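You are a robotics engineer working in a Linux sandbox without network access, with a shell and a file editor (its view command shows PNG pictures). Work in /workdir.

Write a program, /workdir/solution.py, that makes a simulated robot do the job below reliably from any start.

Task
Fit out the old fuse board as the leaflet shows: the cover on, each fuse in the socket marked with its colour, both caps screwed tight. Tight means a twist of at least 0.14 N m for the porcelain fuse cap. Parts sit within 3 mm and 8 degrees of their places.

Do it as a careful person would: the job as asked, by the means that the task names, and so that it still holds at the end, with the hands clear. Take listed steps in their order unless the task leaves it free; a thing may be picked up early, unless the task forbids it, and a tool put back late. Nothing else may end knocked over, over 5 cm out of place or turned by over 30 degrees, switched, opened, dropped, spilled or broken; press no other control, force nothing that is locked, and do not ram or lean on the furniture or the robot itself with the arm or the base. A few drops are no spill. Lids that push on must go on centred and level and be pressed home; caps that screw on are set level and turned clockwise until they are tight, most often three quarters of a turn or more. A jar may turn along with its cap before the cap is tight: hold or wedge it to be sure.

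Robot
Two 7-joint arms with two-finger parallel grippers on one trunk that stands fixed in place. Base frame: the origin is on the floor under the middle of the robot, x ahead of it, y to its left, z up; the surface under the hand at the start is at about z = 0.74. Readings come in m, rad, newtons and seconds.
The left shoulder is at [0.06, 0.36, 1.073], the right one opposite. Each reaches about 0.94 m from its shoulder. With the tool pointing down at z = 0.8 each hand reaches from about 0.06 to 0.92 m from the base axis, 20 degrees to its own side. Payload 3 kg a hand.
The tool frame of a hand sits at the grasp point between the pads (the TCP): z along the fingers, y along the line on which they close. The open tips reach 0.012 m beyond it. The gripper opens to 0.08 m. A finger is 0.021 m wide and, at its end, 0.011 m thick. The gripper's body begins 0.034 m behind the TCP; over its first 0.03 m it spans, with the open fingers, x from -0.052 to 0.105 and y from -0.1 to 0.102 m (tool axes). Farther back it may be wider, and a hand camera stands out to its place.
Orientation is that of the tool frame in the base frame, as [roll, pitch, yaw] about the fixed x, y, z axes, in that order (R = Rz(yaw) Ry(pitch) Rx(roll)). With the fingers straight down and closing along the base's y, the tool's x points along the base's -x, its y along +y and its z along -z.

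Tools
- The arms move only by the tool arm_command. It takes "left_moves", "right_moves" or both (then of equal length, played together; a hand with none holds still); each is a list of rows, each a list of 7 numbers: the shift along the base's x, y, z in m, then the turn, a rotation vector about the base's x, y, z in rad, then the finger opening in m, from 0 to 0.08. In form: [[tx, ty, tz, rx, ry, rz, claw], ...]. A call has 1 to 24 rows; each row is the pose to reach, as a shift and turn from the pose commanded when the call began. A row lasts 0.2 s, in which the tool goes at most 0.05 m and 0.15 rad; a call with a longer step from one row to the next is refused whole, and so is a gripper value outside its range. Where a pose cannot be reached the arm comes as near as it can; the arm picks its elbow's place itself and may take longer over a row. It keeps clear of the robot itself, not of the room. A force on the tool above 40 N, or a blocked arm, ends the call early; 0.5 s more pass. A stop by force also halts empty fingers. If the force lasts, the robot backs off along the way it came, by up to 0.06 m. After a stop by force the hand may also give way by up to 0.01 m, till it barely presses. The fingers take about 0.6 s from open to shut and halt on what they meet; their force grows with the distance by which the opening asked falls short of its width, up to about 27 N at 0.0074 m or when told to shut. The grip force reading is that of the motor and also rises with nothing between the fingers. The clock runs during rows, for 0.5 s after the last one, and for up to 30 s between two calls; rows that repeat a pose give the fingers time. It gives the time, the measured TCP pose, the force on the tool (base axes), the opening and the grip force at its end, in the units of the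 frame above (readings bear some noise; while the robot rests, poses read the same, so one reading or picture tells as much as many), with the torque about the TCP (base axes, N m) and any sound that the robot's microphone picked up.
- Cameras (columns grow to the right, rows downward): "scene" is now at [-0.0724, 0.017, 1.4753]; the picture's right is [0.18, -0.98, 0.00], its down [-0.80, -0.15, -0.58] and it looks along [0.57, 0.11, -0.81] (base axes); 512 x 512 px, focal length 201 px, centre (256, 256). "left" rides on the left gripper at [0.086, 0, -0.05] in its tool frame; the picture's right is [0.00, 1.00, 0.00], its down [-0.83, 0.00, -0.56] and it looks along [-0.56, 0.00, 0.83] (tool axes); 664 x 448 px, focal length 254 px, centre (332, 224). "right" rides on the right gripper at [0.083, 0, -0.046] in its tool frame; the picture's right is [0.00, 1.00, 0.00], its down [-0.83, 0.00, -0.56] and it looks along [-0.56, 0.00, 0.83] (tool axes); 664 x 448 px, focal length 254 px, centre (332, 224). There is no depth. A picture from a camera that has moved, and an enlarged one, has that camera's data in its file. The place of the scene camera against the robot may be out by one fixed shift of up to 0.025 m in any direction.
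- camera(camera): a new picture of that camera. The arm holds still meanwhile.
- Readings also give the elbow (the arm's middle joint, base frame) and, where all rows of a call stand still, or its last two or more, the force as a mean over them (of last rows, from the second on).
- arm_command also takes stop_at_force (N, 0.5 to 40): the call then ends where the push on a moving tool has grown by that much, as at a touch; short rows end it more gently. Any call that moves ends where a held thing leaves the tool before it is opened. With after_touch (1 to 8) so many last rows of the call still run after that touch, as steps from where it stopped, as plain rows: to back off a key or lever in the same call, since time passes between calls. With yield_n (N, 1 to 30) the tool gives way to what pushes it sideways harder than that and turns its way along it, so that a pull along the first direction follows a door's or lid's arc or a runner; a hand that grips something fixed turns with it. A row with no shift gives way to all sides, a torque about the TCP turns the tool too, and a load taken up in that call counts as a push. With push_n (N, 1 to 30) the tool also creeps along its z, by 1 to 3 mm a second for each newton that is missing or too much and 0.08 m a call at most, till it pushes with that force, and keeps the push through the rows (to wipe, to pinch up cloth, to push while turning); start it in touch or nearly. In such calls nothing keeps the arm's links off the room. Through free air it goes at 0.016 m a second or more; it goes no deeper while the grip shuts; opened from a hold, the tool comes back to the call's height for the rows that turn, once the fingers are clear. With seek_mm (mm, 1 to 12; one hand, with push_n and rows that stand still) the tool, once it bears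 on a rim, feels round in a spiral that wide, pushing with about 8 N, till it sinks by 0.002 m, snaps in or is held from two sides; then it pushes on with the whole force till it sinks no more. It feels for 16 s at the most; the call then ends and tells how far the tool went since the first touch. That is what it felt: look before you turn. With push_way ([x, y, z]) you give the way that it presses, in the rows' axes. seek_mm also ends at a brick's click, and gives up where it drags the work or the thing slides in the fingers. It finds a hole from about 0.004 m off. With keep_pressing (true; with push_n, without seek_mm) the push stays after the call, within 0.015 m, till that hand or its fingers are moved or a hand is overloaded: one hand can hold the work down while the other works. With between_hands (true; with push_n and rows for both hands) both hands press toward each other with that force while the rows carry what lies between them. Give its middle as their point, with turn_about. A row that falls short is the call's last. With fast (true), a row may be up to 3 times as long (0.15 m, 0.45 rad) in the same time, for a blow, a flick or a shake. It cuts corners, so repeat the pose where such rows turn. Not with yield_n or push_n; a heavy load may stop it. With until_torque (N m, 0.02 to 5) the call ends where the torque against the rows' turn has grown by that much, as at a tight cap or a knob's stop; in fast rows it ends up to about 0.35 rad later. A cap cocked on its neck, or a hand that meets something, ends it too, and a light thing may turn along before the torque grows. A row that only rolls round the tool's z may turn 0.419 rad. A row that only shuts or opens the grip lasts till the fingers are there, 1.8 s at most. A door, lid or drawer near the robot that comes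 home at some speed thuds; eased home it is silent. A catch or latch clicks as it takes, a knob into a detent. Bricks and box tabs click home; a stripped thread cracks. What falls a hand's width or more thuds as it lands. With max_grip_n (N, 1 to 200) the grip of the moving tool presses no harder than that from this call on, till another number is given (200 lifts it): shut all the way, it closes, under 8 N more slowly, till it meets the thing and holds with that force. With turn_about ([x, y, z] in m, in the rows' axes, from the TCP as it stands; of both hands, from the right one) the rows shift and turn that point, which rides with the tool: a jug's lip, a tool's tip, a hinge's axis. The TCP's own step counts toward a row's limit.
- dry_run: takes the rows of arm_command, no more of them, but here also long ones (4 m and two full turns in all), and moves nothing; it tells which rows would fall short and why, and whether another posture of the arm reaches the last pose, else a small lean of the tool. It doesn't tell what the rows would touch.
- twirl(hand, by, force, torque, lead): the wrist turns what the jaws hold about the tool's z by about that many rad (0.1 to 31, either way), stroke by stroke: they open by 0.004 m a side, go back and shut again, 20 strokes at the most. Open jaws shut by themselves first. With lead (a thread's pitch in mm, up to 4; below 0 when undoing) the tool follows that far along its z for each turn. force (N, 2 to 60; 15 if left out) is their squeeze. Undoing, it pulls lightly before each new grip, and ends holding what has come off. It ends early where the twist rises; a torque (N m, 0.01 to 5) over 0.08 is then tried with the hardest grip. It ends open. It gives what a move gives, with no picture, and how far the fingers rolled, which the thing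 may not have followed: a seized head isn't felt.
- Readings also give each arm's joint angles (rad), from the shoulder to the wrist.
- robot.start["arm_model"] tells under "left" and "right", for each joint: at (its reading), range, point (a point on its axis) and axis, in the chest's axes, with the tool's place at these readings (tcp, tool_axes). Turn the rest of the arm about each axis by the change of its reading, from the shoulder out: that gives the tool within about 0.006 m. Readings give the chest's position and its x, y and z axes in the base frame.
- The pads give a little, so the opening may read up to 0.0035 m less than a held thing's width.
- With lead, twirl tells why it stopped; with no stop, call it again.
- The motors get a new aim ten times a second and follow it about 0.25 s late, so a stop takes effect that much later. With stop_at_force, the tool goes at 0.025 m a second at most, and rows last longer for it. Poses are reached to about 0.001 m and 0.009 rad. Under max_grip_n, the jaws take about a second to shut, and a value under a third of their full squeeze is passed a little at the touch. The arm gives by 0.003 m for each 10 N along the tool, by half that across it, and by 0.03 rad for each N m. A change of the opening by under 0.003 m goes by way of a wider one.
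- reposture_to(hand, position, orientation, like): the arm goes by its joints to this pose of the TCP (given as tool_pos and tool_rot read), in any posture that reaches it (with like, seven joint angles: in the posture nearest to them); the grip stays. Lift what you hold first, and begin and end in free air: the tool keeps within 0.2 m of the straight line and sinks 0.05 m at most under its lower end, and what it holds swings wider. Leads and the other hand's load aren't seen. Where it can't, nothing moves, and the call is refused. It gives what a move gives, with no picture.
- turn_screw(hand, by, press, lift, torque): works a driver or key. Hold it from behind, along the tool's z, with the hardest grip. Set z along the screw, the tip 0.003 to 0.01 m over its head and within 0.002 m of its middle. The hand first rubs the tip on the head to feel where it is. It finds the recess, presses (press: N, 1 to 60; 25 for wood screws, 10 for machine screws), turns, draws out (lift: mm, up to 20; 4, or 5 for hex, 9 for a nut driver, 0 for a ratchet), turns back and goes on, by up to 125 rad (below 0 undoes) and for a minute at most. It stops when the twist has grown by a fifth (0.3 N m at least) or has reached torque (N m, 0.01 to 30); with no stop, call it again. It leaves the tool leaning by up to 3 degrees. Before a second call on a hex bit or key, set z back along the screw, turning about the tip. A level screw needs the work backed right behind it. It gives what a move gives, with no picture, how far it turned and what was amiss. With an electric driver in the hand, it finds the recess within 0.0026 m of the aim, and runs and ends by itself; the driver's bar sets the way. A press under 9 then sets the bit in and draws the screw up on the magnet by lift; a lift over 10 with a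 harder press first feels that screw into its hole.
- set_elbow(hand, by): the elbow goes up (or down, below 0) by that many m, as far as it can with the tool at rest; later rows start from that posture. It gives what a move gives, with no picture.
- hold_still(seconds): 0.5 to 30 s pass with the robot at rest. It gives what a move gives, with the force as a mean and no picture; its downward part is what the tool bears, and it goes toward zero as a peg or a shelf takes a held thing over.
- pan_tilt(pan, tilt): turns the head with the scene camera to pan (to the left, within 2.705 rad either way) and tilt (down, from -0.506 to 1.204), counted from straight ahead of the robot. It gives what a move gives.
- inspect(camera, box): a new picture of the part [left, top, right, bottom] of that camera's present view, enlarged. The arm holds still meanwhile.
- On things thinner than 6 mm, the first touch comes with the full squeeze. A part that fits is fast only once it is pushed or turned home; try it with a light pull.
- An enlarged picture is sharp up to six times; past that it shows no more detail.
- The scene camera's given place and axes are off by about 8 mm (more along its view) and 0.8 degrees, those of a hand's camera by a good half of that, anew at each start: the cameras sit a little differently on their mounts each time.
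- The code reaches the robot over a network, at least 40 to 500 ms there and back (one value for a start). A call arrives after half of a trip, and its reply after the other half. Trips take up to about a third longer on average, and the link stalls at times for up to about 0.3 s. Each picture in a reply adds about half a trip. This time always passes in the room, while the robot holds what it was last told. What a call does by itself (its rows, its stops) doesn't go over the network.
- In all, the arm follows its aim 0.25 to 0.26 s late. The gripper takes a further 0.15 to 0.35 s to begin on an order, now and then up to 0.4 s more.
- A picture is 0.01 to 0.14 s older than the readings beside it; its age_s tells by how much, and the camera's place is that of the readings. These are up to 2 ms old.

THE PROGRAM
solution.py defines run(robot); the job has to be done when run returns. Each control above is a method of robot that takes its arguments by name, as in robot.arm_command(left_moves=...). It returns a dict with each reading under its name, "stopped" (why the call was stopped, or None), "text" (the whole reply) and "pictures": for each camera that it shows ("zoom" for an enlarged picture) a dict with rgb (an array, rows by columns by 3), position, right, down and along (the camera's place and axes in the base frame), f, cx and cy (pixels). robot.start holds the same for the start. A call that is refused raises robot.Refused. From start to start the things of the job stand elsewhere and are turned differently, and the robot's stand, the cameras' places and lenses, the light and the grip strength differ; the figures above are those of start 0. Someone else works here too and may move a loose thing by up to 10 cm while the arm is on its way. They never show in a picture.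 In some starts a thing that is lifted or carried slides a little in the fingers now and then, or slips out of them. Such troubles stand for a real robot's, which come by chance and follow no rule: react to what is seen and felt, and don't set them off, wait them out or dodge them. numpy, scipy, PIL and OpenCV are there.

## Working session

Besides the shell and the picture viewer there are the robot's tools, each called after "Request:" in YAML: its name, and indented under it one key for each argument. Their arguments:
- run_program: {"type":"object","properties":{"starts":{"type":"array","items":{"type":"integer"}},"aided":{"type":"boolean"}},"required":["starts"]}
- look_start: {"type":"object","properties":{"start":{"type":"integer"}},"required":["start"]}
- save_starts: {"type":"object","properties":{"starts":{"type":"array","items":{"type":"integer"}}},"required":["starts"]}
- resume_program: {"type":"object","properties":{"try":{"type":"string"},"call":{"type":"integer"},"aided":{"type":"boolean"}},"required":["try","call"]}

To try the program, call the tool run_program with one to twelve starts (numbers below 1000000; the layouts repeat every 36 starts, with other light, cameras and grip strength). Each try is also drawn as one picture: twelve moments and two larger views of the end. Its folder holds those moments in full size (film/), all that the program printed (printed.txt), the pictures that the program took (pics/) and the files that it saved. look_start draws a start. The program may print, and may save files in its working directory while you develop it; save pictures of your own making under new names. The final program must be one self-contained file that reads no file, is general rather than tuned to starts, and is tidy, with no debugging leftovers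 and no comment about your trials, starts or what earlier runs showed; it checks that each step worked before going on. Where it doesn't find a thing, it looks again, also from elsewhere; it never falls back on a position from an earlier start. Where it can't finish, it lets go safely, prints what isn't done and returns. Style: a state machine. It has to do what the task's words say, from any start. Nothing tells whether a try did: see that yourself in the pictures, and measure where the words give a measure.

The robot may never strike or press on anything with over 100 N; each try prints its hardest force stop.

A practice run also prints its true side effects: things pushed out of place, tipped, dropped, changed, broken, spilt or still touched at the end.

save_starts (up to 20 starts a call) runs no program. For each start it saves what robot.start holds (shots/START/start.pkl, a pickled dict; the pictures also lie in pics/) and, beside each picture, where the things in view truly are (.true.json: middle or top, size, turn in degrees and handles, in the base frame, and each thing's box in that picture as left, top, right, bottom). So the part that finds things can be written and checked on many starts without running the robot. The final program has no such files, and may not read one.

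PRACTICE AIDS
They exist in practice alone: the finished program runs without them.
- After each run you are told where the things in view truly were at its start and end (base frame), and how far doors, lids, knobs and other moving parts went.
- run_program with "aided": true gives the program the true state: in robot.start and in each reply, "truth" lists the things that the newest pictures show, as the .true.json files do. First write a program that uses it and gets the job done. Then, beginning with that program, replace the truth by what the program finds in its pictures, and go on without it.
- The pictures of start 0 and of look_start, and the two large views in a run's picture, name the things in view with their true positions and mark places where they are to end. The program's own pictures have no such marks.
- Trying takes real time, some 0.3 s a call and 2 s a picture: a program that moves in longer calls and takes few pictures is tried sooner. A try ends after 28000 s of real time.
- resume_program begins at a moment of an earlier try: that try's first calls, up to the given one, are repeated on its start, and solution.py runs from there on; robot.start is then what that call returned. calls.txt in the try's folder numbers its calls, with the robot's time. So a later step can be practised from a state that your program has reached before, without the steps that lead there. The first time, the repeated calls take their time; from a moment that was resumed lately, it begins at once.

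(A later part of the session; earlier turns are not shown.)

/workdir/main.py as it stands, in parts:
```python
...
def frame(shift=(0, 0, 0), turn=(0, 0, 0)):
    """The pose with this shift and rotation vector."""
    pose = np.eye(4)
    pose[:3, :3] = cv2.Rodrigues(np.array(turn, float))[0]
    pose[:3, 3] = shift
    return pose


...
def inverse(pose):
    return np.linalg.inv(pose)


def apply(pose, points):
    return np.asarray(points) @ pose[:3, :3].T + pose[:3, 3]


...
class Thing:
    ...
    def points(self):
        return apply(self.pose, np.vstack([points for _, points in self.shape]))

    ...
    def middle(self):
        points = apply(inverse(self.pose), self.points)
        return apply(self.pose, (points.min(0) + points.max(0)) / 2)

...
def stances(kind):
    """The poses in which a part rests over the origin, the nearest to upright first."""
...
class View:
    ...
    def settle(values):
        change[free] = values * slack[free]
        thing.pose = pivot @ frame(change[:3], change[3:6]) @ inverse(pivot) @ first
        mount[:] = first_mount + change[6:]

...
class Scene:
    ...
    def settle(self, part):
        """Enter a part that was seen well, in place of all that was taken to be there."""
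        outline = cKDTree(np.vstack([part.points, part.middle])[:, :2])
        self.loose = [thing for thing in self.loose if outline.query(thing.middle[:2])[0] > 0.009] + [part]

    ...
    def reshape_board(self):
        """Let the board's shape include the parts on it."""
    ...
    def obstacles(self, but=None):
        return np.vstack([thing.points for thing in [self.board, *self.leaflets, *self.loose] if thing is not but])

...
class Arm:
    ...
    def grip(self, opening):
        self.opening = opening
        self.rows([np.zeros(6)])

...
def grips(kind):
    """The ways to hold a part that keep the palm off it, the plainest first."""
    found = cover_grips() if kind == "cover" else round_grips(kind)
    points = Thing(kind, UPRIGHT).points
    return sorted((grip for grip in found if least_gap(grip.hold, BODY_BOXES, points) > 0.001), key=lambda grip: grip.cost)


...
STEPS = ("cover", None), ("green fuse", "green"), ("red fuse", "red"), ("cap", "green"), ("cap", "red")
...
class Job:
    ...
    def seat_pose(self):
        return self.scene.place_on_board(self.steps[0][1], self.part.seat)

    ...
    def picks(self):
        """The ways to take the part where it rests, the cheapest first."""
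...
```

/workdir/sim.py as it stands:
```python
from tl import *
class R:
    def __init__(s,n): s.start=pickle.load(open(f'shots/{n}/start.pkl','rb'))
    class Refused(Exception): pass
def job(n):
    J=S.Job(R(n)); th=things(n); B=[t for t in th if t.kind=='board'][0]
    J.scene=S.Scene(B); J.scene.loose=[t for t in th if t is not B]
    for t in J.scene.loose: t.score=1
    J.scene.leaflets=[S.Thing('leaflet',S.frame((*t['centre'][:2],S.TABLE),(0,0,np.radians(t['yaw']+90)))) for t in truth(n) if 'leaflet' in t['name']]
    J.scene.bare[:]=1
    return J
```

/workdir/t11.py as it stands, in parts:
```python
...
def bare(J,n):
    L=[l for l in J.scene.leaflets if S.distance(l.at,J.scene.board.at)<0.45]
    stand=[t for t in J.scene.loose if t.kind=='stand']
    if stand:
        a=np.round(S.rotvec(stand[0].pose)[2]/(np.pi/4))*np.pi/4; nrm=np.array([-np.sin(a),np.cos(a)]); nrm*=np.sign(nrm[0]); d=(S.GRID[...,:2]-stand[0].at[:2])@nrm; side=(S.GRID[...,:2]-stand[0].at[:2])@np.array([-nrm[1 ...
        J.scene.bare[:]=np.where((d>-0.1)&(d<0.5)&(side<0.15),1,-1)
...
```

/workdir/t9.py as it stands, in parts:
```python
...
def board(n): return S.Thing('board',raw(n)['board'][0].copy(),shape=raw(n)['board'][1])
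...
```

```bash
cd /workdir; cat > u7.py <<'E'
# share of lying parts that can be gripped at all
from t11 import *
from collections import Counter
def cases(seed,N,kinds):
    rng=np.random.default_rng(seed)
    while N:
        n=rng.integers(36); J=job(n); bare(J,n); si=rng.choice(kinds); J.steps=list(S.STEPS[si:]); k=J.kind
        for kk,lab in S.STEPS[:si]:
            J.scene.fitted[lab]=kk; J.scene.loose.remove([t for t in J.scene.loose if t.kind==kk][0])
        J.scene.reshape_board()
        own=[t for t in J.scene.loose if t.kind==k][0]; J.scene.loose.remove(own); st=S.stances(k)[1 if k!='cover' else rng.choice([1,2,3])]
        at=own.at+(J.seat_pose[:3,3]-own.at)*max(0,rng.uniform(-0.5,1))+rng.normal(0,0.025,3); at[2]=S.TABLE; a=rng.uniform(0,6.3)
        loc=S.apply(S.inverse(J.scene.board.pose),at); on=abs(loc[0])<0.095 and abs(loc[1])<0.06; at[2]+=0.021*on
        ob=J.scene.obstacles(); ob=ob[ob[:,2]>0.765] if on else ob; tree=S.cKDTree(ob[:,:2])
        mk=lambda d:S.Thing(k,S.frame(at,(0,0,a))@S.frame((0,d,0))@st,1)
        gap=lambda c:tree.query(c.points[:,:2])[0].min()
        if gap(mk(0))<0.004: continue
        d=0; far=rng.uniform(0,0.12)*(k!='cover')*(1 if 'fuse' in k else 0.3)
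        while d<far and gap(mk(d+0.001))>0.002: d+=0.001
        c=mk(d); loc=S.apply(S.inverse(J.scene.board.pose),c.middle)
        if on and not(abs(loc[0])<0.1 and abs(loc[1])<0.065): continue
        N-=1; J.target=c; J.scene.settle(c); yield n,J,c,on,gap(c)
if __name__=='__main__':
    C=Counter()
    for n,J,c,on,g in cases(int(sys.argv[1]),int(sys.argv[2]),eval(sys.argv[3])):
        J.grips=S.grips(J.kind); t0=time.time(); P=J.picks(); C['time']+=time.time()-t0
        key='none' if not P else 'fits' if any(p.grip.fits for p in P) else 'w%.0f o%.0f'%(P[0].grip.width*1000,P[0].grip.opening*1000)
        C[key]+=1
        if not P:
            ob=[(S.cKDTree(t.points[:,:2]).query(c.points[:,:2])[0].min(),t.kind) for t in [J.scene.board,*J.scene.leaflets,*J.scene.loose] if t is not c]
            print(n,c.kind,'slab' if on else 'table',np.round(c.middle[:2],2),[(round(d*1000),k) for d,k in sorted(ob)[:2]])
    print(C)
E
export OMP_NUM_THREADS=1 OPENBLAS_NUM_THREADS=1; python3 u7.py 1 150 "[1,2]" > a.out 2>&1 & python3 u7.py 2 120 "[0,3,4]" > b.out 2>&1; wait; tail -1 a.out; head -50 a.out; cat b.out
```

```text
Counter({'time': 209.9235908985138, 'fits': 51, 'w22 o36': 47, 'none': 42, 'w50 o64': 10})
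9 red fuse table [ 0.65 -0.02] [(3, 'board'), (84, 'stand')]
7 red fuse slab [ 0.72 -0.2 ] [(0, 'board'), (171, 'cap')]
4 green fuse table [0.59 0.15] [(2, 'cap'), (58, 'stand')]
25 green fuse slab [ 0.54 -0.2 ] [(0, 'board'), (164, 'cap')]
31 red fuse table [0.61 0.1 ] [(2, 'cap'), (104, 'stand')]
26 green fuse table [ 0.41 -0.  ] [(3, 'stand'), (45, 'board')]
29 red fuse slab [ 0.66 -0.15] [(0, 'board'), (49, 'cap')]
5 red fuse table [ 0.71 -0.01] [(9, 'cap'), (58, 'board')]
14 green fuse table [0.41 0.18] [(3, 'stand'), (50, 'red fuse')]
24 red fuse table [ 0.58 -0.04] [(2, 'board'), (97, 'stand')]
8 red fuse table [0.42 0.03] [(2, 'stand'), (78, 'board')]
22 red fuse table [0.47 0.04] [(3, 'stand'), (61, 'board')]
6 red fuse table [0.76 0.15] [(2, 'leaflet'), (112, 'cap')]
6 green fuse table [0.56 0.04] [(3, 'stand'), (66, 'cap')]
4 red fuse table [0.73 0.05] [(3, 'board'), (125, 'stand')]
33 red fuse table [ 0.72 -0.02] [(2, 'board'), (39, 'cap')]
11 green fuse table [ 0.46 -0.05] [(2, 'board'), (39, 'stand')]
35 green fuse table [ 0.74 -0.13] [(2, 'board'), (127, 'leaflet')]
4 green fuse table [0.59 0.05] [(2, 'stand'), (43, 'board')]
14 green fuse table [0.42 0.19] [(2, 'stand'), (57, 'red fuse')]
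16 green fuse table [ 0.39 -0.3 ] [(2, 'cap'), (27, 'stand')]
32 red fuse table [0.45 0.08] [(2, 'stand'), (35, 'cap')]
20 green fuse table [0.53 0.4 ] [(26, 'leaflet'), (240, 'stand')]
35 green fuse table [ 0.76 -0.06] [(3, 'board'), (68, 'leaflet')]
29 green fuse table [ 0.79 -0.03] [(63, 'board'), (219, 'stand')]
18 green fuse table [ 0.9  -0.06] [(75, 'board'), (76, 'leaflet')]
22 green fuse table [ 0.57 -0.1 ] [(3, 'board'), (125, 'stand')]
29 green fuse table [ 0.69 -0.01] [(2, 'board'), (128, 'stand')]
22 red fuse table [0.58 0.05] [(2, 'board'), (27, 'cap')]
34 green fuse table [ 0.55 -0.09] [(2, 'board'), (61, 'stand')]
13 red fuse table [0.45 0.07] [(3, 'stand'), (161, 'cap')]
2 green fuse table [ 0.44 -0.46] [(3, 'board'), (129, 'cap')]
13 green fuse table [ 0.74 -0.23] [(3, 'cap'), (19, 'board')]
33 red fuse table [0.66 0.11] [(2, 'cap'), (116, 'board')]
7 green fuse table [0.48 0.04] [(4, 'stand'), (148, 'cap')]
23 red fuse slab [0.44 0.  ] [(0, 'board'), (63, 'stand')]
4 red fuse table [0.71 0.04] [(2, 'board'), (100, 'stand')]
9 green fuse table [ 0.67 -0.19] [(2, 'board'), (47, 'cap')]
5 green fuse slab [ 0.6  -0.15] [(0, 'board'), (82, 'stand')]
29 green fuse table [ 0.81 -0.01] [(85, 'board'), (244, 'cap')]
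32 red fuse table [0.6  0.02] [(2, 'board'), (61, 'cap')]
26 green fuse table [0.35 0.06] [(3, 'stand'), (113, 'red fuse')]
Counter({'time': 209.9235908985138, 'fits': 51, 'w22 o36': 47, 'none': 42, 'w50 o64': 10})
1 cap table [0.71 0.01] [(2, 'board'), (150, 'leaflet')]
15 cap slab [ 0.69 -0.06] [(0, 'board'), (106, 'leaflet')]
29 cover table [ 0.83 -0.23] [(18, 'board'), (139, 'green fuse')]
31 cap slab [ 0.73 -0.12] [(1, 'board'), (206, 'leaflet')]
19 cover table [ 0.9  -0.19] [(5, 'leaflet'), (34, 'board')]
7 cap table [ 0.8  -0.16] [(2, 'board'), (94, 'leaflet')]
22 cap slab [ 0.69 -0.07] [(0, 'board'), (164, 'leaflet')]
24 cap table [ 0.7 -0.1] [(3, 'board'), (202, 'leaflet')]
29 cover table [ 0.88 -0.29] [(90, 'board'), (193, 'cap')]
25 cap table [ 0.6  -0.04] [(5, 'board'), (62, 'stand')]
34 cap table [ 0.93 -0.15] [(50, 'leaflet'), (142, 'board')]
24 cap slab [0.73 0.03] [(0, 'board'), (95, 'leaflet')]
7 cap table [ 0.88 -0.24] [(99, 'board'), (105, 'leaflet')]
12 cap table [ 0.63 -0.14] [(3, 'board'), (70, 'leaflet')]
16 cap table [ 0.46 -0.36] [(2, 'board'), (115, 'leaflet')]
19 cover table [ 0.93 -0.26] [(70, 'cap'), (74, 'leaflet')]
4 cap table [ 0.82 -0.02] [(21, 'board'), (220, 'stand')]
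28 cap table [ 0.68 -0.03] [(21, 'board'), (96, 'stand')]
20 cap table [0.79 0.09] [(2, 'leaflet'), (70, 'board')]
7 cap table [ 0.97 -0.22] [(92, 'leaflet'), (185, 'board')]
15 cover table [ 0.93 -0.1 ] [(75, 'leaflet'), (150, 'board')]
18 cap table [ 0.58 -0.01] [(2, 'board'), (19, 'stand')]
32 cap table [0.54 0.  ] [(3, 'board'), (14, 'stand')]
4 cap table [ 0.85 -0.05] [(47, 'board'), (268, 'stand')]
18 cap table [0.58 0.03] [(14, 'stand'), (29, 'board')]
7 cap table [0.68 0.1 ] [(3, 'leaflet'), (90, 'board')]
Counter({'time': 127.90230226516724, 'fits': 57, 'none': 26, 'w36 o50': 14, 'w34 o48': 13, 'w54 o68': 9, 'w33 o47': 1})
```

```bash
cd /workdir && cp -r src bak/src_1430_e16 && wc -l src/* && cat build.sh inj.sh st.sh && cat src/a_shapes.py src/b_vision.py
```

```text
  184 src/a_shapes.py
  226 src/b_vision.py
  124 src/c_detect.py
  104 src/d_scene.py
  228 src/e_arm.py
  125 src/f_plan.py
  525 src/g_job.py
 1516 total
#!/bin/bash
cd /workdir; cat src/[a-z]_*.py > main.py; if [ "$1" = clean ]; then cp main.py solution.py; else cat main.py dbg.py > solution.py; fi
#!/bin/bash
cd /workdir; ./build.sh; cat inj.py >> solution.py; echo "$1" >> solution.py
#!/bin/bash
# st.sh run : the states, setbacks and identifications
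grep -n -E "^[0-9.]+ [A-Z_]+|!!|IDENT|TRUTH|INJECT|plan:|left the tool" runs/$1/log.txt | sed -e "s/\[('//" -e "s/')\]//" -e "s/', '/ /" -e "s/', None)\]//" | cut -c1-${2:-170} | awk '/^[0-9]+:[0-9.]+ [A-Z]/{split($1,a,":"); printf "%s ", a[1]":"$2; next}{print ""; sub(/^[0-9]+: */,""); print "   "$0}' | grep -v '^$'; echo
"""Fit out the fuse board: the cover, the green fuse, the red fuse, then both caps.

Things are found with the hand cameras, by laying their known outlines on the pictures' edges. Each part is
looked at before it is gripped, measured in the fingers before it is put in, and looked at again in its place.
The job itself is the state machine Job at the end of this file.
"""
from contextlib import suppress
from dataclasses import dataclass, replace
from functools import cached_property
from itertools import chain, product

import cv2
import numpy as np
from scipy.spatial import cKDTree
from scipy.spatial.transform import Rotation

MM = 0.001
TABLE = 0.74
UP = np.array([0.0, 0.0, 1.0])
UPRIGHT = np.eye(4)


class Setback(Exception):
    """A step did not work out."""


# ---------------------------------------------------------------- poses (4 x 4 matrices)

def frame(shift=(0, 0, 0), turn=(0, 0, 0)):
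    """The pose with this shift and rotation vector."""
    pose = np.eye(4)
    pose[:3, :3] = cv2.Rodrigues(np.array(turn, float))[0]
    pose[:3, 3] = shift
    return pose


def spin(angle):
    return frame(turn=angle * UP)


def raised(pose, by):
    return frame(by * UP) @ pose


def backed(pose, by):
    """A tool pose drawn back along its fingers."""
    return pose @ frame(-by * UP)


def inverse(pose):
    return np.linalg.inv(pose)


def apply(pose, points):
    return np.asarray(points) @ pose[:3, :3].T + pose[:3, 3]


def rotvec(pose):
    return Rotation.from_matrix(pose[:3, :3]).as_rotvec()


def unit(vectors):
    return vectors / (np.linalg.norm(vectors, axis=-1, keepdims=True) + 1e-12)


def distance(one, other):
    return float(np.linalg.norm(one - other))


def wrap(angle):
    return (angle + np.pi) % (2 * np.pi) - np.pi


def swing(start, end):
    """The rotation vector that turns one direction into another by the shortest way."""
    normal = np.cross(start, end)
    return unit(normal) * np.arctan2(np.linalg.norm(normal), start @ end)


def pointing_down(at, yaw, tilt=0.0):
    """A tool pose. At yaw 0 the camera looks along +x; a positive tilt lifts the camera's side of the hand."""
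    return frame(at, yaw * UP) @ frame(turn=(0, np.pi + tilt, 0))


# ---------------------------------------------------------------- shapes (mm, foot at z = 0)

def drum(material, *profile, at=(0, 0)):
    """A convex round piece, given by (radius, height) pairs."""
    angles = np.linspace(0, 2 * np.pi, 48, endpoint=False)
    circle = np.column_stack([np.cos(angles), np.sin(angles), 0 * angles])
    return material, np.vstack([circle * radius + (*at, z) for radius, z in profile]) * MM


def block(material, length, width, low, high, at=(0, 0), bevel=0):
    """A box with bevelled edges; points are spread over its top so that it can serve as an obstacle."""
    points = []
    for axis in range(3):
        half = np.array([length, width, high - low]) / 2 - bevel * (np.arange(3) != axis)
        points += product(*((-h, h) for h in half))
    points += product(*(np.linspace(-h, h, int(h / 4) + 2) for h in half[:2]), [half[2]])
    return material, (np.array(points) + (*at, (low + high) / 2)) * MM


def fuse_shape(colour):
    return [drum("porcelain", (4.5, 6), (10.7, 12.4), (10.7, 19.6)),
            drum(colour, (10.75, 19.6), (10.75, 44.2)),
            drum("porcelain", (10.7, 44.2), (10.7, 45.7), (7, 50)),
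            drum(colour, (4.6, 50.1))]


SOCKET_X, SOCKET_Y, LABEL_Y, SLAB_TOP, RIM_TOP = (-31, 31), 16, -38, 21, 62.2


def board_shape(labels=("green", "red"), covered=False):
    pieces = [block("slate", 200, 130, 1, SLAB_TOP, bevel=2.4)]
    pieces += [drum("brass", (4.1, 21), (2.5, 22.8), at=at) for at in product((-88, 88), (-53, 53))]
    if covered:
        pieces.append(block("brown", 122, 54, SLAB_TOP, 57, at=(0, SOCKET_Y), bevel=1.2))
    for x, colour in zip(SOCKET_X, labels):
        at = x, SOCKET_Y
        if not covered:
            pieces.append(drum("porcelain", (22, SLAB_TOP), (22, 41.4), (19, 50.3), at=at))
        pieces += [drum("porcelain", (19, 57 if covered else 50.3), (19, 61.2), (18, RIM_TOP), at=at),
                   drum("hollow", (14.5, 62), at=at), block(colour, 42, 28, 20.9, 21.1, at=(x, LABEL_Y))]
    return pieces


SHAPES = {
    "board": board_shape(),
    "cover": [block("brown", 122, 54, 0, 36, bevel=1.2)] + [drum("hole", (20, 36.1), at=(x, 0)) for x in SOCKET_X],
    "green fuse": fuse_shape("green"),
    "red fuse": fuse_shape("red"),
    "cap": [drum("brass", (12.2, 0), (13.3, 2), (13.3, 13)), drum("porcelain", (17.1, 13), (17.2, 28.5), (15.1, 33)),
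            drum("hole", (11, -0.1))],
    "stand": [block("wood", 144, 44, 0, 26, bevel=1), drum("blue", (10.7, 26), (10.7, 50.2)),
              drum("porcelain", (10.7, 50.2), (10.7, 51.7), (7, 56)), drum("blue", (4.6, 56.1))],
    "leaflet": [("porcelain", np.array([(96.5 * x, 212 * y, 265 * (1 - abs(x)))
                                        for x, y in product(np.linspace(-1, 1, 41), np.linspace(-1, 1, 31))]) * MM)],
}


@dataclass(eq=False)
class Thing:
    kind: str
    pose: np.ndarray
    score: float = 0.0
    shape: list = None
    support: float = 0.0  # how many more of its edge points were found than missed

    def __post_init__(self):
        self.shape = self.shape or SHAPES[self.kind]

    @property
    def at(self):
        return self.pose[:3, 3]

    @property
    def points(self):
        return apply(self.pose, np.vstack([points for _, points in self.shape]))

    @property
    def middle(self):
        points = apply(inverse(self.pose), self.points)
        return apply(self.pose, (points.min(0) + points.max(0)) / 2)

    @property
    def radius(self):
        return np.linalg.norm((self.points - self.middle)[:, :2], axis=1).max()


# A round part can be upright, lie on its side, be about to topple onto it, or stand on its head;
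# the cover can be upright, stand on an end, lie on a side, or lie on its top.
ROUND_TURNS = (0, 0, 0), (0, np.pi / 2, 0), (0, np.pi / 2 + 0.3, 0), (0, np.pi, 0)
COVER_TURNS = (0, 0, 0), (0, -np.pi / 2, 0), (np.pi / 2, 0, 0), (0, np.pi, 0)


def stances(kind):
    """The poses in which a part rests over the origin, the nearest to upright first."""
    found = []
    for turn in COVER_TURNS if kind == "cover" else ROUND_TURNS:
        points = Thing(kind, frame(turn=turn)).points
        shift = (points.min(0) + points.max(0)) * (-0.5, -0.5, 0) - points.min(0) * UP
        found.append(frame(shift, turn) if any(turn) else UPRIGHT)
    return found


# ---------------------------------------------------------------- seeing

# Range of (lightness, greenness, warmth) of each material, against the table's own.
MATERIALS = {
    "table": ((-1.0, 0.6), (-0.04, 0.05), (-0.08, 0.1)),
    "porcelain": ((-0.3, 1.2), (-0.14, -0.045), (-0.08, 0.14)),
    "slate": ((-1.6, -0.15), (-0.16, -0.055), (-0.22, 0.02)),
    "brown": ((-1.6, -0.15), (-0.28, -0.11), (0.06, 0.5)),
    "red": ((-1.0, 0.5), (-0.8, -0.22), (0.12, 0.8)),
    "green": ((-1.0, 0.4), (0.06, 0.6), (-0.3, 0.06)),
    "blue": ((-1.2, 0.3), (-0.3, -0.05), (-0.8, -0.2)),
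    "brass": ((-1.0, 0.7), (-0.08, 0.2), (0.15, 0.7)),
    "wood": ((-0.5, 0.7), (-0.11, 0.03), (0.17, 0.5)),
    "hole": ((-2.6, -0.6), (-0.14, 0.08), (-0.15, 0.2)),
    "hollow": ((-2.0, 0.2), (-0.14, 0.1), (-0.15, 0.4)),
}
COLOUR_STEP = np.array([0.3, 0.04, 0.08])
TYPICAL = {name: np.mean(ranges, axis=1) / COLOUR_STEP for name, ranges in MATERIALS.items()}
OPPONENT = np.array([[0.33, 0.33, 0.33], [-3.0, 6.0, -3.0], [1.5, 0.0, -1.5]])
MASKED = 255
# What the hand hides of its own camera's picture: (inner y, outer y, z) of pad and finger, and the palm's edge.
FINGER_SECTIONS = ((0, 0.013, 0.014), (0, 0.013, -0.011)), ((0.002, 0.015, -0.008), (0.004, 0.036, -0.07))
PALM_EDGE = 0.7


def colour_features(rgb):
    red, green, blue = np.moveaxis(np.log(np.maximum(rgb, 0) + 8), -1, 0)
    return np.stack([(red + green + blue) / 3, green - (red + blue) / 2, (red - blue) / 2], -1)


def sample(image, pixels):
    """The image's values at (rows x columns x 2) pixel positions."""
    return cv2.remap(image, np.float32(pixels), None, cv2.INTER_LINEAR)


def look_up(numbers, pixels):
    """The same for an image of piece numbers."""
    return cv2.remap(numbers, np.float32(pixels), None, cv2.INTER_NEAREST, borderValue=MASKED)


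class View:
    """A hand camera's picture. mount, the correction of the camera's place, is shared by all its views."""

    def __init__(self, picture, tool, opening, mount):
        self.rgb = picture["rgb"].astype(np.float32)
        self.focal = picture["f"]
        self.centre = np.array([picture["cx"], picture["cy"]]) - 0.5
        axes = Rotation.from_matrix(np.column_stack([picture[k] for k in ("right", "down", "along")]))
        self.given = frame(picture["position"], axes.as_rotvec())
        self.tool, self.mount = tool, mount
        self.maps = {}
        self.masked = np.zeros(self.rgb.shape[:2], np.uint8)
        self.masked[max(0, int(self.centre[1] + PALM_EDGE * self.focal)):] = 1
        for side, section in product((-1, 1), FINGER_SECTIONS):
            self.hide(apply(tool, [(x, side * (opening / 2 + y), z) for inner, outer, z in section
                                   for x, y in product((-0.012, 0.012), (inner, outer))]))

    @property
    def pose(self):
        return self.given @ frame(self.mount[:3], self.mount[3:])

    def project(self, points):
        pose = self.pose
        local = (points - pose[:3, 3]) @ pose[:3, :3]
        return self.centre + self.focal * local[..., :2] / np.maximum(local[..., 2:], 0.005)

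    def hide(self, points):
        """Leave out of all searches what the picture shows between these points."""
        cv2.fillConvexPoly(self.masked, cv2.convexHull(np.int32(self.project(points))), 1)

    def shows(self, points):
        """For each point: is it in the picture, and not hidden?"""
        return sample(1 - np.float32(self.masked), self.project(points))

    def covers(self, thing, point):
        """Does the thing's outline enclose this point in the picture?"""
        outline = cv2.convexHull(np.float32(self.project(thing.points)))
        return cv2.pointPolygonTest(outline, self.project(point).tolist(), False) > 0

    @cached_property
    def colours(self):
        """Colour features of each pixel against those of the table round it."""
        features = colour_features(cv2.GaussianBlur(self.rgb, (0, 0), 0.8))
        coarse = features[::4, ::4]
        table = (np.abs(coarse[..., 1] - 0.12) < 0.05) & (coarse[..., 0] > np.median(coarse[..., 0]) - 0.7)
        usual = np.median(coarse[table], axis=0) if table.any() else np.float32([4.8, 0.11, 0.04])
        weight = np.float32(table & (np.abs(coarse[..., 2] - usual[2]) < 0.12))
        local = cv2.GaussianBlur((coarse - usual) * weight[..., None], (0, 0), 9)
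        local /= cv2.GaussianBlur(weight, (0, 0), 9)[..., None] + 0.03
        return features - usual - cv2.resize(local, features.shape[1::-1])

    def map(self, material):
        """How well each pixel fits a material, from 0 to 1."""
        if material not in self.maps:
            low, high = np.float32(MATERIALS[material]).T
            miss = (np.clip(self.colours, low, high) - self.colours) / np.float32(COLOUR_STEP)
            self.maps[material] = np.exp(-8 * (miss ** 2).sum(-1))
        return self.maps[material] * (1 - self.masked)

    def explained(self, board=None):
        """How well each pixel fits what should be there: the table, and the board if it is given."""
        outlines = self.outlines(board) if board else []
        numbers = self.draw(outlines)
        materials = ["table"] + [entry[0] for entry in outlines]
        return sum(self.map(name) * (numbers == number) for number, name in enumerate(materials))

    def outlines(self, thing):
        """The thing's pieces from back to front: material, and the outline in its own axes and in pixels."""
        eye = apply(inverse(thing.pose), self.pose[:3, 3])
        found = []
        for material, points in thing.shape:
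            level = points[0, 2]
            if level == points[-1, 2] and (eye[2] - level) * level < 0:  # a flat piece on the far face
                continue
            pixels = self.project(apply(thing.pose, points))
            hull = cv2.convexHull(np.float32(pixels), returnPoints=False)[:, 0]
            order = abs(eye[2] - (points[0, 2] + points[-1, 2]) / 2), np.linalg.norm(eye - points[0])
            found.append((order, material, points[hull], pixels[hull]))
        return [entry[1:] for entry in sorted(found, key=lambda entry: entry[0], reverse=True)]

    def draw(self, outlines):
        """An image of piece numbers; 0 is the background."""
        numbers = np.zeros(self.rgb.shape[:2], np.uint8)
        for number, (_, _, pixels) in enumerate(outlines, 1):
            cv2.fillConvexPoly(numbers, np.int32(np.clip(pixels, -3e4, 3e4) * 16), number, shift=4)
        numbers[self.masked > 0] = MASKED
        return numbers

    def edges(self, thing, reach, behind=None):
        """Search the picture across the thing's outlines, up to reach pixels to each side.

        Gives points of the thing, their normals in the picture, the pixels where their edges are, and how
        clear each edge is."""
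        backdrop = self.outlines(behind) if behind else []
        outlines = backdrop + self.outlines(thing)
        numbers = self.draw(outlines)
        materials = np.array(["table"] + [entry[0] for entry in outlines])
        typical = np.array([TYPICAL[name] for name in materials])
        points, normals, owners = [], [], []
        for number, (_, corners, pixels) in enumerate(outlines[len(backdrop):], len(backdrop) + 1):
            sides = np.roll(pixels, -1, axis=0) - pixels
            ends = np.r_[0, np.cumsum(np.linalg.norm(sides, axis=1))]
            marks = np.linspace(0, ends[-1], int(np.clip(ends[-1] / 4, 12, 90)), endpoint=False)
            side = np.minimum(np.searchsorted(ends, marks, "right"), len(sides)) - 1
            points.append(np.column_stack([np.interp(marks, ends, np.r_[c, c[0]]) for c in corners.T]))
            normals.append(unit(sides[side]) @ [[0, -1], [1, 0]])
            owners.append(np.full(len(marks), number))
        points, normals, owners = map(np.concatenate, (points, normals, owners))
        places = apply(thing.pose, points)
        pixels = self.project(places)
        beside = look_up(numbers, pixels[:, None] + normals[:, None] * np.c_[[-1.5, 2.0, -reach - 3, reach + 3]])
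        keep = (beside[:, 0] == owners) & (beside[:, 1] < owners) & (beside[:, 2:] != MASKED).all(1)
        contrast = typical[owners] - typical[beside[:, 1] * keep]
        keep &= np.linalg.norm(contrast, axis=1) > 1
        if behind:  # the board's raised pieces may hide what is lower than they are
            blinds = self.draw([entry for entry in backdrop if entry[1][:, 2].max() > 0.03])
            keep &= (places[:, 2] > TABLE + (RIM_TOP + 1) * MM) | (look_up(blinds, pixels[None])[0] == 0)
        points, normals, pixels, contrast = points[keep], normals[keep], pixels[keep], unit(contrast[keep])
        if not keep.any():
            return points, normals, pixels, np.zeros(0)

        steps = np.arange(-reach - 3, reach + 4)
        line = pixels[:, None] + normals[:, None] * steps[:, None]
        aside = normals[:, None, ::-1] * (1, -1)
        profile = sum(sample(self.rgb, line + k * aside) for k in (-1, 0, 1)) / 3
        features = colour_features(profile) / COLOUR_STEP
        drop = features[:, 1:-5] + features[:, 2:-4] - features[:, 4:-2] - features[:, 5:-1]
        response = np.einsum("nkc,nc->nk", drop, contrast) / 2
        holes = materials[owners[keep]] == "hole"  # what shows through a hole may be lighter or darker
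        response[holes] = np.abs(drop[holes, :, 0]) / 2
        best = np.argmax(response * (1 - 0.4 * (steps[3:-3] / reach) ** 2), axis=1)
        rows = np.arange(len(best))
        window = profile[rows[:, None], best[:, None] + np.arange(7)] @ OPPONENT.T
        inner, outer = window[:, :2].mean(1), window[:, -2:].mean(1)
        share = np.einsum("nkc,nc->nk", window[:, 1:-1] - outer[:, None], inner - outer)
        share /= ((inner - outer) ** 2).sum(1, keepdims=True) + 1e-6
        offset = steps[3:-3][best] + np.clip(share.sum(1) - 2.5, -1.5, 1.5)
        return points, normals, pixels + normals * offset[:, None], np.clip(response[rows, best] - 0.4, 0, 1)


def fit(thing, views, slack, start_within, axes=UPRIGHT, behind=None, mount_slack=np.zeros(6)):
    """Move a thing until its outlines lie on the pictures' edges, and score the match.

    slack is how far it may stray along and about the axes (0: not at all); behind is the board, if the thing may be seen
    against it. With mount_slack the camera's mount is fitted as well."""
    slack = np.r_[slack, mount_slack]
    free = slack > 0
    mount, first_mount, first = views[0].mount, views[0].mount.copy(), thing.pose
    pivot = frame(thing.middle, rotvec(axes))
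    change = np.zeros(12)

    def settle(values):
        change[free] = values * slack[free]
        thing.pose = pivot @ frame(change[:3], change[3:6]) @ inverse(pivot) @ first
        mount[:] = first_mount + change[6:]

    def misses():
        return np.concatenate([((view.project(apply(thing.pose, points)) - seen) * normals).sum(1)
                               for view, (points, normals, seen, _) in zip(views, found)])

    values = np.zeros(free.sum())
    scales = np.array([view.focal / distance(view.pose[:3, 3], pivot[:3, 3]) for view in views])
    for within in np.maximum(start_within * np.array([1, 0.6, 0.3, 0.15, 0]), 0.0006):
        reaches = np.int32(np.clip(within * scales, 2, 30))
        found = [view.edges(thing, reach, behind) for view, reach in zip(views, reaches)]
        clear = np.concatenate([entry[3] for entry in found])
        if clear.sum() < 8:
            thing.score = thing.support = 0.0
            return thing
        spread = np.concatenate([np.full(len(entry[3]), 0.3 * reach) for entry, reach in zip(found, reaches)])
        miss = misses()
        slopes = []
        for nudge in np.eye(len(values)) * 0.01:
            settle(values + nudge)
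            slopes.append((misses() - miss) / 0.01)
        slopes, step = np.array(slopes), np.zeros(len(values))
        for _ in range(6):
            weight = 0.2 * clear / (spread ** 2 + (miss + step @ slopes) ** 2)
            step = -np.linalg.solve(slopes * weight @ slopes.T + np.eye(len(values)), slopes @ (weight * miss) + values)
        values += step
        settle(values)
    hits = clear * (np.abs(misses()) < np.maximum(1.3, 2.5 * spread - 1))
    thing.score, thing.support = float(hits.mean()), float((2 * hits - 1).sum())
    return thing
```

```bash
cd /workdir && cat src/c_detect.py src/d_scene.py
```

```text
# For each kind: its telling material, the height and the radius of that patch, and the turns to try.
CUES = {
    "board": ("slate", 0.02, 0.09, np.arange(0, 360, 10)),
    "cover": ("brown", 0.025, 0.055, np.arange(0, 180, 10)),
    "stand": ("blue", 0.04, 0.016, np.arange(0, 180, 10)),
    "green fuse": ("green", 0.034, 0.014, [0]),
    "red fuse": ("red", 0.034, 0.014, [0]),
    "cap": ("porcelain", 0.026, 0.017, [0]),
}
CELL = 0.003
GRID = np.stack(np.meshgrid(np.arange(0.1, 1.15, CELL), np.arange(-0.9, 0.65, CELL), [0.0]), -1)[:, :, 0]
DISC = np.array([spot for spot in product(np.linspace(-1, 1, 29), repeat=2) if np.hypot(*spot) <= 1])
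CUBE = np.array(list(product(np.linspace(-1, 1, 9), repeat=3)))
SQUARE = CUBE[CUBE[:, 2] == 0]
ON_TABLE = np.array([0.01, 0.01, 0.004, 0, 0, 0.2])


def patches(views, kind, heights, board=None):
    """Where at these heights most pictures show the kind's material unexpectedly, the clearest place first."""
    material, _, radius, _ = CUES[kind]
    narrow, wide = ((int(factor * radius / CELL) | 1,) * 2 for factor in (1.7, 5))
    grounds = [view.explained(board) for view in views]
    images = [np.dstack([np.maximum(view.map(material) - ground, 0), ground]) for view, ground in zip(views, grounds)]
    layers = []
    for height in heights:
        plans = [sample(image, view.project(GRID + height * UP)) for view, image in zip(views, images)]
        plan, ground = cv2.split(np.sort(plans, axis=0)[len(views) // 2])
        patch = cv2.blur(cv2.blur(plan, narrow), narrow) - 0.7 * cv2.blur(plan, wide)
        layers.append((patch, patch * cv2.blur(ground, wide) ** 2))
    patch, strength = np.max(layers, axis=0)
    places = GRID + np.take(heights, np.argmax(layers, axis=0)[0])[..., None] * UP
    peaks = (patch == cv2.dilate(patch, np.ones(narrow))) & (strength > 0.005)
    return places[peaks][np.argsort(-strength[peaks])]


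def by_colour(views, kind, poses, lattice, board=None):
    """A thing in each of these poses, shifted within the lattice to suit the pictures' colours; the best first."""
    nudges = lattice * (0.01 + 0.3 * CUES[kind][2])
    first = Thing(kind, poses[0])
    globe = first.middle + np.linalg.norm(first.points - first.middle, axis=1).max() * unit(CUBE)
    matches = 0
    for view in views:
        middle, ground = view.project(first.middle), view.explained(board)
        probes = middle + np.linalg.norm(view.project(globe) - middle, axis=1).max() * DISC
        drawn = []
        for pose in poses:
            outlines = view.outlines(Thing(kind, pose))
            names = np.array([""] + [entry[0] for entry in outlines] + [""])
            drawn.append(names.take(look_up(view.draw(outlines), probes[None])[0], mode="clip"))
        shifted = probes[:, None] + view.project(first.middle + nudges) - middle
        matches = matches + 0.4 * sample(ground, shifted).sum(0)  # a part stands free
        for name in {material for material, _ in SHAPES[kind]}:
            gain = view.map(name) * (2 if name in ("red", "green") else 1) - ground
            matches = matches + np.float32(np.array(drawn) == name) @ sample(gain, shifted)
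    return [Thing(kind, frame(nudges[matches[k].argmax()]) @ poses[k]) for k in np.argsort(-matches.max(1))]


def share_in_view(view, thing):
    return float(view.shows(thing.points[None]).mean())


def bare_share(view, thing, shrink):
    """How much of the thing's shrunken outline the picture shows as bare table."""
    points = thing.middle + shrink * (thing.points - thing.middle)
    return float(sample(view.map("table"), view.project(points[None])).mean())


def detect(view, kind):
    """The things of one kind that a picture shows upright on the table, the surest first."""
    _, height, radius, turns = CUES[kind]
    slack = ON_TABLE * (1, 1, 1, 1, 1, len(turns) > 1)
    found = []
    for place in patches([view], kind, [TABLE + height])[:3 if len(turns) > 1 else 6]:
        thing = by_colour([view], kind, [frame(place - height * UP, np.radians(turn) * UP) for turn in turns], SQUARE)[0]
        if share_in_view(view, thing) > 0.6:
            fit(thing, [view], slack, 0.005 + 0.1 * radius)
            sight = thing.at - view.pose[:3, 3]
            thing.pose = frame(sight * (TABLE - thing.at[2]) / sight[2]) @ thing.pose
            found.append(thing)
    return sorted(found, key=lambda thing: -thing.score)


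def survey_maps(views):
    """Two maps of the table, 1 where it is bare, -1 where not, 0 where unseen: by the pictures' mean, and by any."""
    points = GRID + TABLE * UP
    bare = np.array([sample(view.map("table"), view.project(points)) for view in views])
    seen = np.array([view.shows(points) for view in views])
    return (2 * bare - seen).sum(0) / np.maximum(seen.sum(0), 1), 2 * bare.max(0) - seen.max(0)


def cells(points):
    return (points[..., :2] - GRID[0, 0, :2]) / CELL


def find_leaflets(views, plans, in_front):
    """The leaflets that face a point, found by the notch of their width that they leave in the bare table."""
    step = 0.005
    span = np.arange(-140, 141) * step
    patch = np.stack(np.meshgrid(span + 0.55, span, [0.0]), -1)[:, :, 0]
    depth, side = np.meshgrid(np.arange(-12, 13) * step, np.abs(np.arange(-50, 51)) * step)
    edge = np.float32(-np.sign(depth) * (np.abs(depth) < 0.027) * (side < 0.208))
    ends = np.float32((depth > 0) * (side > 0.213) * (side < 0.242))
    found = []
    for angle in np.radians(np.arange(-90, 91, 2)):
        points = apply(spin(angle), patch)
        edge_fit, ends_fit = (cv2.filter2D(sample(plan, cells(points)), -1, kernel / np.abs(kernel).sum())
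                              for plan, kernel in zip(plans, (edge, ends)))
        score = (edge_fit + 0.3 * ends_fit) * (edge_fit > 0.55) * (ends_fit > 0.2)
        score *= patch[..., 0] > apply(spin(-angle), in_front)[0] + 0.05
        peaks = (score == cv2.dilate(score, np.ones((41, 41)))) & (score > 0.75)
        found += [Thing("leaflet", frame(foot + TABLE * UP, angle * UP) @ frame((0.0965, 0, 0)), value)
                  for foot, value in zip(points[peaks], score[peaks])]
    return apart([leaflet for leaflet in found if all(bare_share(view, leaflet, 0.9) < 0.2 for view in views)], 0.4)


def apart(things, gap):
    """The things without those that lie near a surer one."""
    kept = []
    for thing in sorted(things, key=lambda thing: -thing.score):
        if all(distance(thing.middle[:2], other.middle[:2]) > gap for other in kept):
            kept.append(thing)
    return kept


# ---------------------------------------------------------------- what stands on the table

GLIMPSED, FAINT, SURE = 0.25, 0.4, 0.6  # match scores: enough at close range, worth a closer look, beyond doubt
FLAT = np.array([0.01, 0.01, 0, 0, 0, 0.1])
RESTING = np.array([0.01, 0.01, 0.002, 0, 0, 0.2])
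LEANING = np.array([0.01, 0.01, 0.01, 0.3, 0.3, 0.3])
LOOSE_KINDS = "cover", "green fuse", "red fuse", "cap", "stand"


class Scene:
    """The board with what is fitted to it, the leaflets, and the loose things."""

    def __init__(self, board):
        self.board = board
        self.labels = "green", "red"
        self.fitted = {}
        self.leaflets, self.loose = [], []
        self.bare = np.zeros(GRID.shape[:2], np.float32)

    def survey(self, views):
        """Take stock from whole pictures of the board's surroundings."""
        spots = apply(self.board.pose, np.array([[(x + shift, LABEL_Y, SLAB_TOP) for x in SOCKET_X]
                                                 for shift in (-18, 18)]) * MM)
        greenness = sum(sample(view.map("green") - view.map("red"), view.project(spots)).sum(0) for view in views)
        self.labels = ("green", "red") if greenness[0] > greenness[1] else ("red", "green")
        self.reshape_board()
        plans = survey_maps(views)
        self.bare = plans[0]
        self.leaflets = find_leaflets(views, plans, self.board.at)
        for view in views:
            self.note(view)

    def note(self, view):
        """Bring the things that stand upright on the table up to date with a whole picture."""
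        self.loose = [thing for thing in self.loose if bare_share(view, thing, 0.5) < 0.75]
        for thing in chain(*(detect(view, kind) for kind in LOOSE_KINDS)):
            if thing.score > SURE and not self.behind_fixtures(view, thing):
                self.loose = [old for old in self.loose if old.kind != thing.kind or distance(old.at, thing.at) > 0.02]
            if thing.score > FAINT and not self.behind_fixtures(view, thing):
                self.loose.append(thing)
        self.loose = apart(self.loose, 0.027)

    def behind_fixtures(self, view, thing):
        return any(view.covers(fixture, thing.at) for fixture in [self.board, *self.leaflets])

    def settle(self, part):
        """Enter a part that was seen well, in place of all that was taken to be there."""
        outline = cKDTree(np.vstack([part.points, part.middle])[:, :2])
        self.loose = [thing for thing in self.loose if outline.query(thing.middle[:2])[0] > 0.009] + [part]

    def suspects(self, views, kind):
        """Places on the table or on the board where the pictures hint at a part of this kind."""
        for view, leaflet in product(views, self.leaflets):
            view.hide(leaflet.points)
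        return patches(views, kind, TABLE + np.arange(0.012, 0.1, 0.01), self.board)

    def identify(self, views, kind, place, likely):
        """The part near this place, in whichever pose fits all pictures best; the likely ones are tried as well."""
        middle = Thing(kind, UPRIGHT).middle
        turns = Rotation.random(1500 if kind == "cover" else 300, random_state=0).as_rotvec()
        guesses = by_colour(views, kind, [frame(place, turn) @ frame(-middle) for turn in turns], CUBE, self.board)[:6]
        guesses += [Thing(kind, guess.pose @ frame(middle, (np.pi, 0, 0)) @ frame(-middle)) for guess in guesses]
        guesses += likely
        for guess, within in product(guesses, (0.01, 0.004)):
            fit(guess, views, LEANING, within, behind=self.board)
        return max(guesses, key=lambda thing: thing.support)

    def follow_board(self, *views):
        """Fit the board anew, wherever in the pictures it now is; tells whether it was found."""
        nearby = (frame((x, y, 0)) @ self.board.pose for x, y in product((0, -0.014, 0.014), repeat=2))
        for poses in (lambda: nearby, lambda: [board.pose for board in detect(views[-1], "board")]):
            for pose in poses():
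                board = fit(Thing("board", pose, shape=self.board.shape), views, FLAT, 0.008)
                if board.score > SURE:
                    self.board = board
                    return True
        return False

    def place_on_board(self, label, height):
        """The pose over the socket with this label, or between both sockets for None."""
        x = SOCKET_X[self.labels.index(label)] if label else 0
        return self.board.pose @ frame((x * MM, SOCKET_Y * MM, height))

    def reshape_board(self):
        """Let the board's shape include the parts on it."""
        self.board.shape = board_shape(self.labels, covered=None in self.fitted)
        for label in set(self.fitted) - {None}:
            kind = self.fitted[label]
            seat = inverse(self.board.pose) @ self.place_on_board(label, PARTS[kind].seat)
            pieces = [(material, apply(seat, points)) for material, points in SHAPES[kind]]
            self.board.shape += [(material, np.maximum(points, (-1, -1, RIM_TOP * MM)))
                                 for material, points in pieces if points[:, 2].max() > RIM_TOP * MM]

    def obstacles(self, but=None):
        return np.vstack([thing.points for thing in [self.board, *self.leaflets, *self.loose] if thing is not but])

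    def free_spots(self, radius, but=None):
        """Places on the table with nothing within this radius, the nearest to the board first."""
        size = int(2 * (radius + 0.01) / CELL) | 1
        spots = GRID[::10, ::10][cv2.blur(self.bare, (size, size))[::10, ::10] > 0.85] + TABLE * UP
        spots = spots[cKDTree(self.obstacles(but)[:, :2]).query(spots[:, :2])[0] > radius + 0.02]
        return sorted(spots, key=lambda spot: distance(spot, self.board.at))
```

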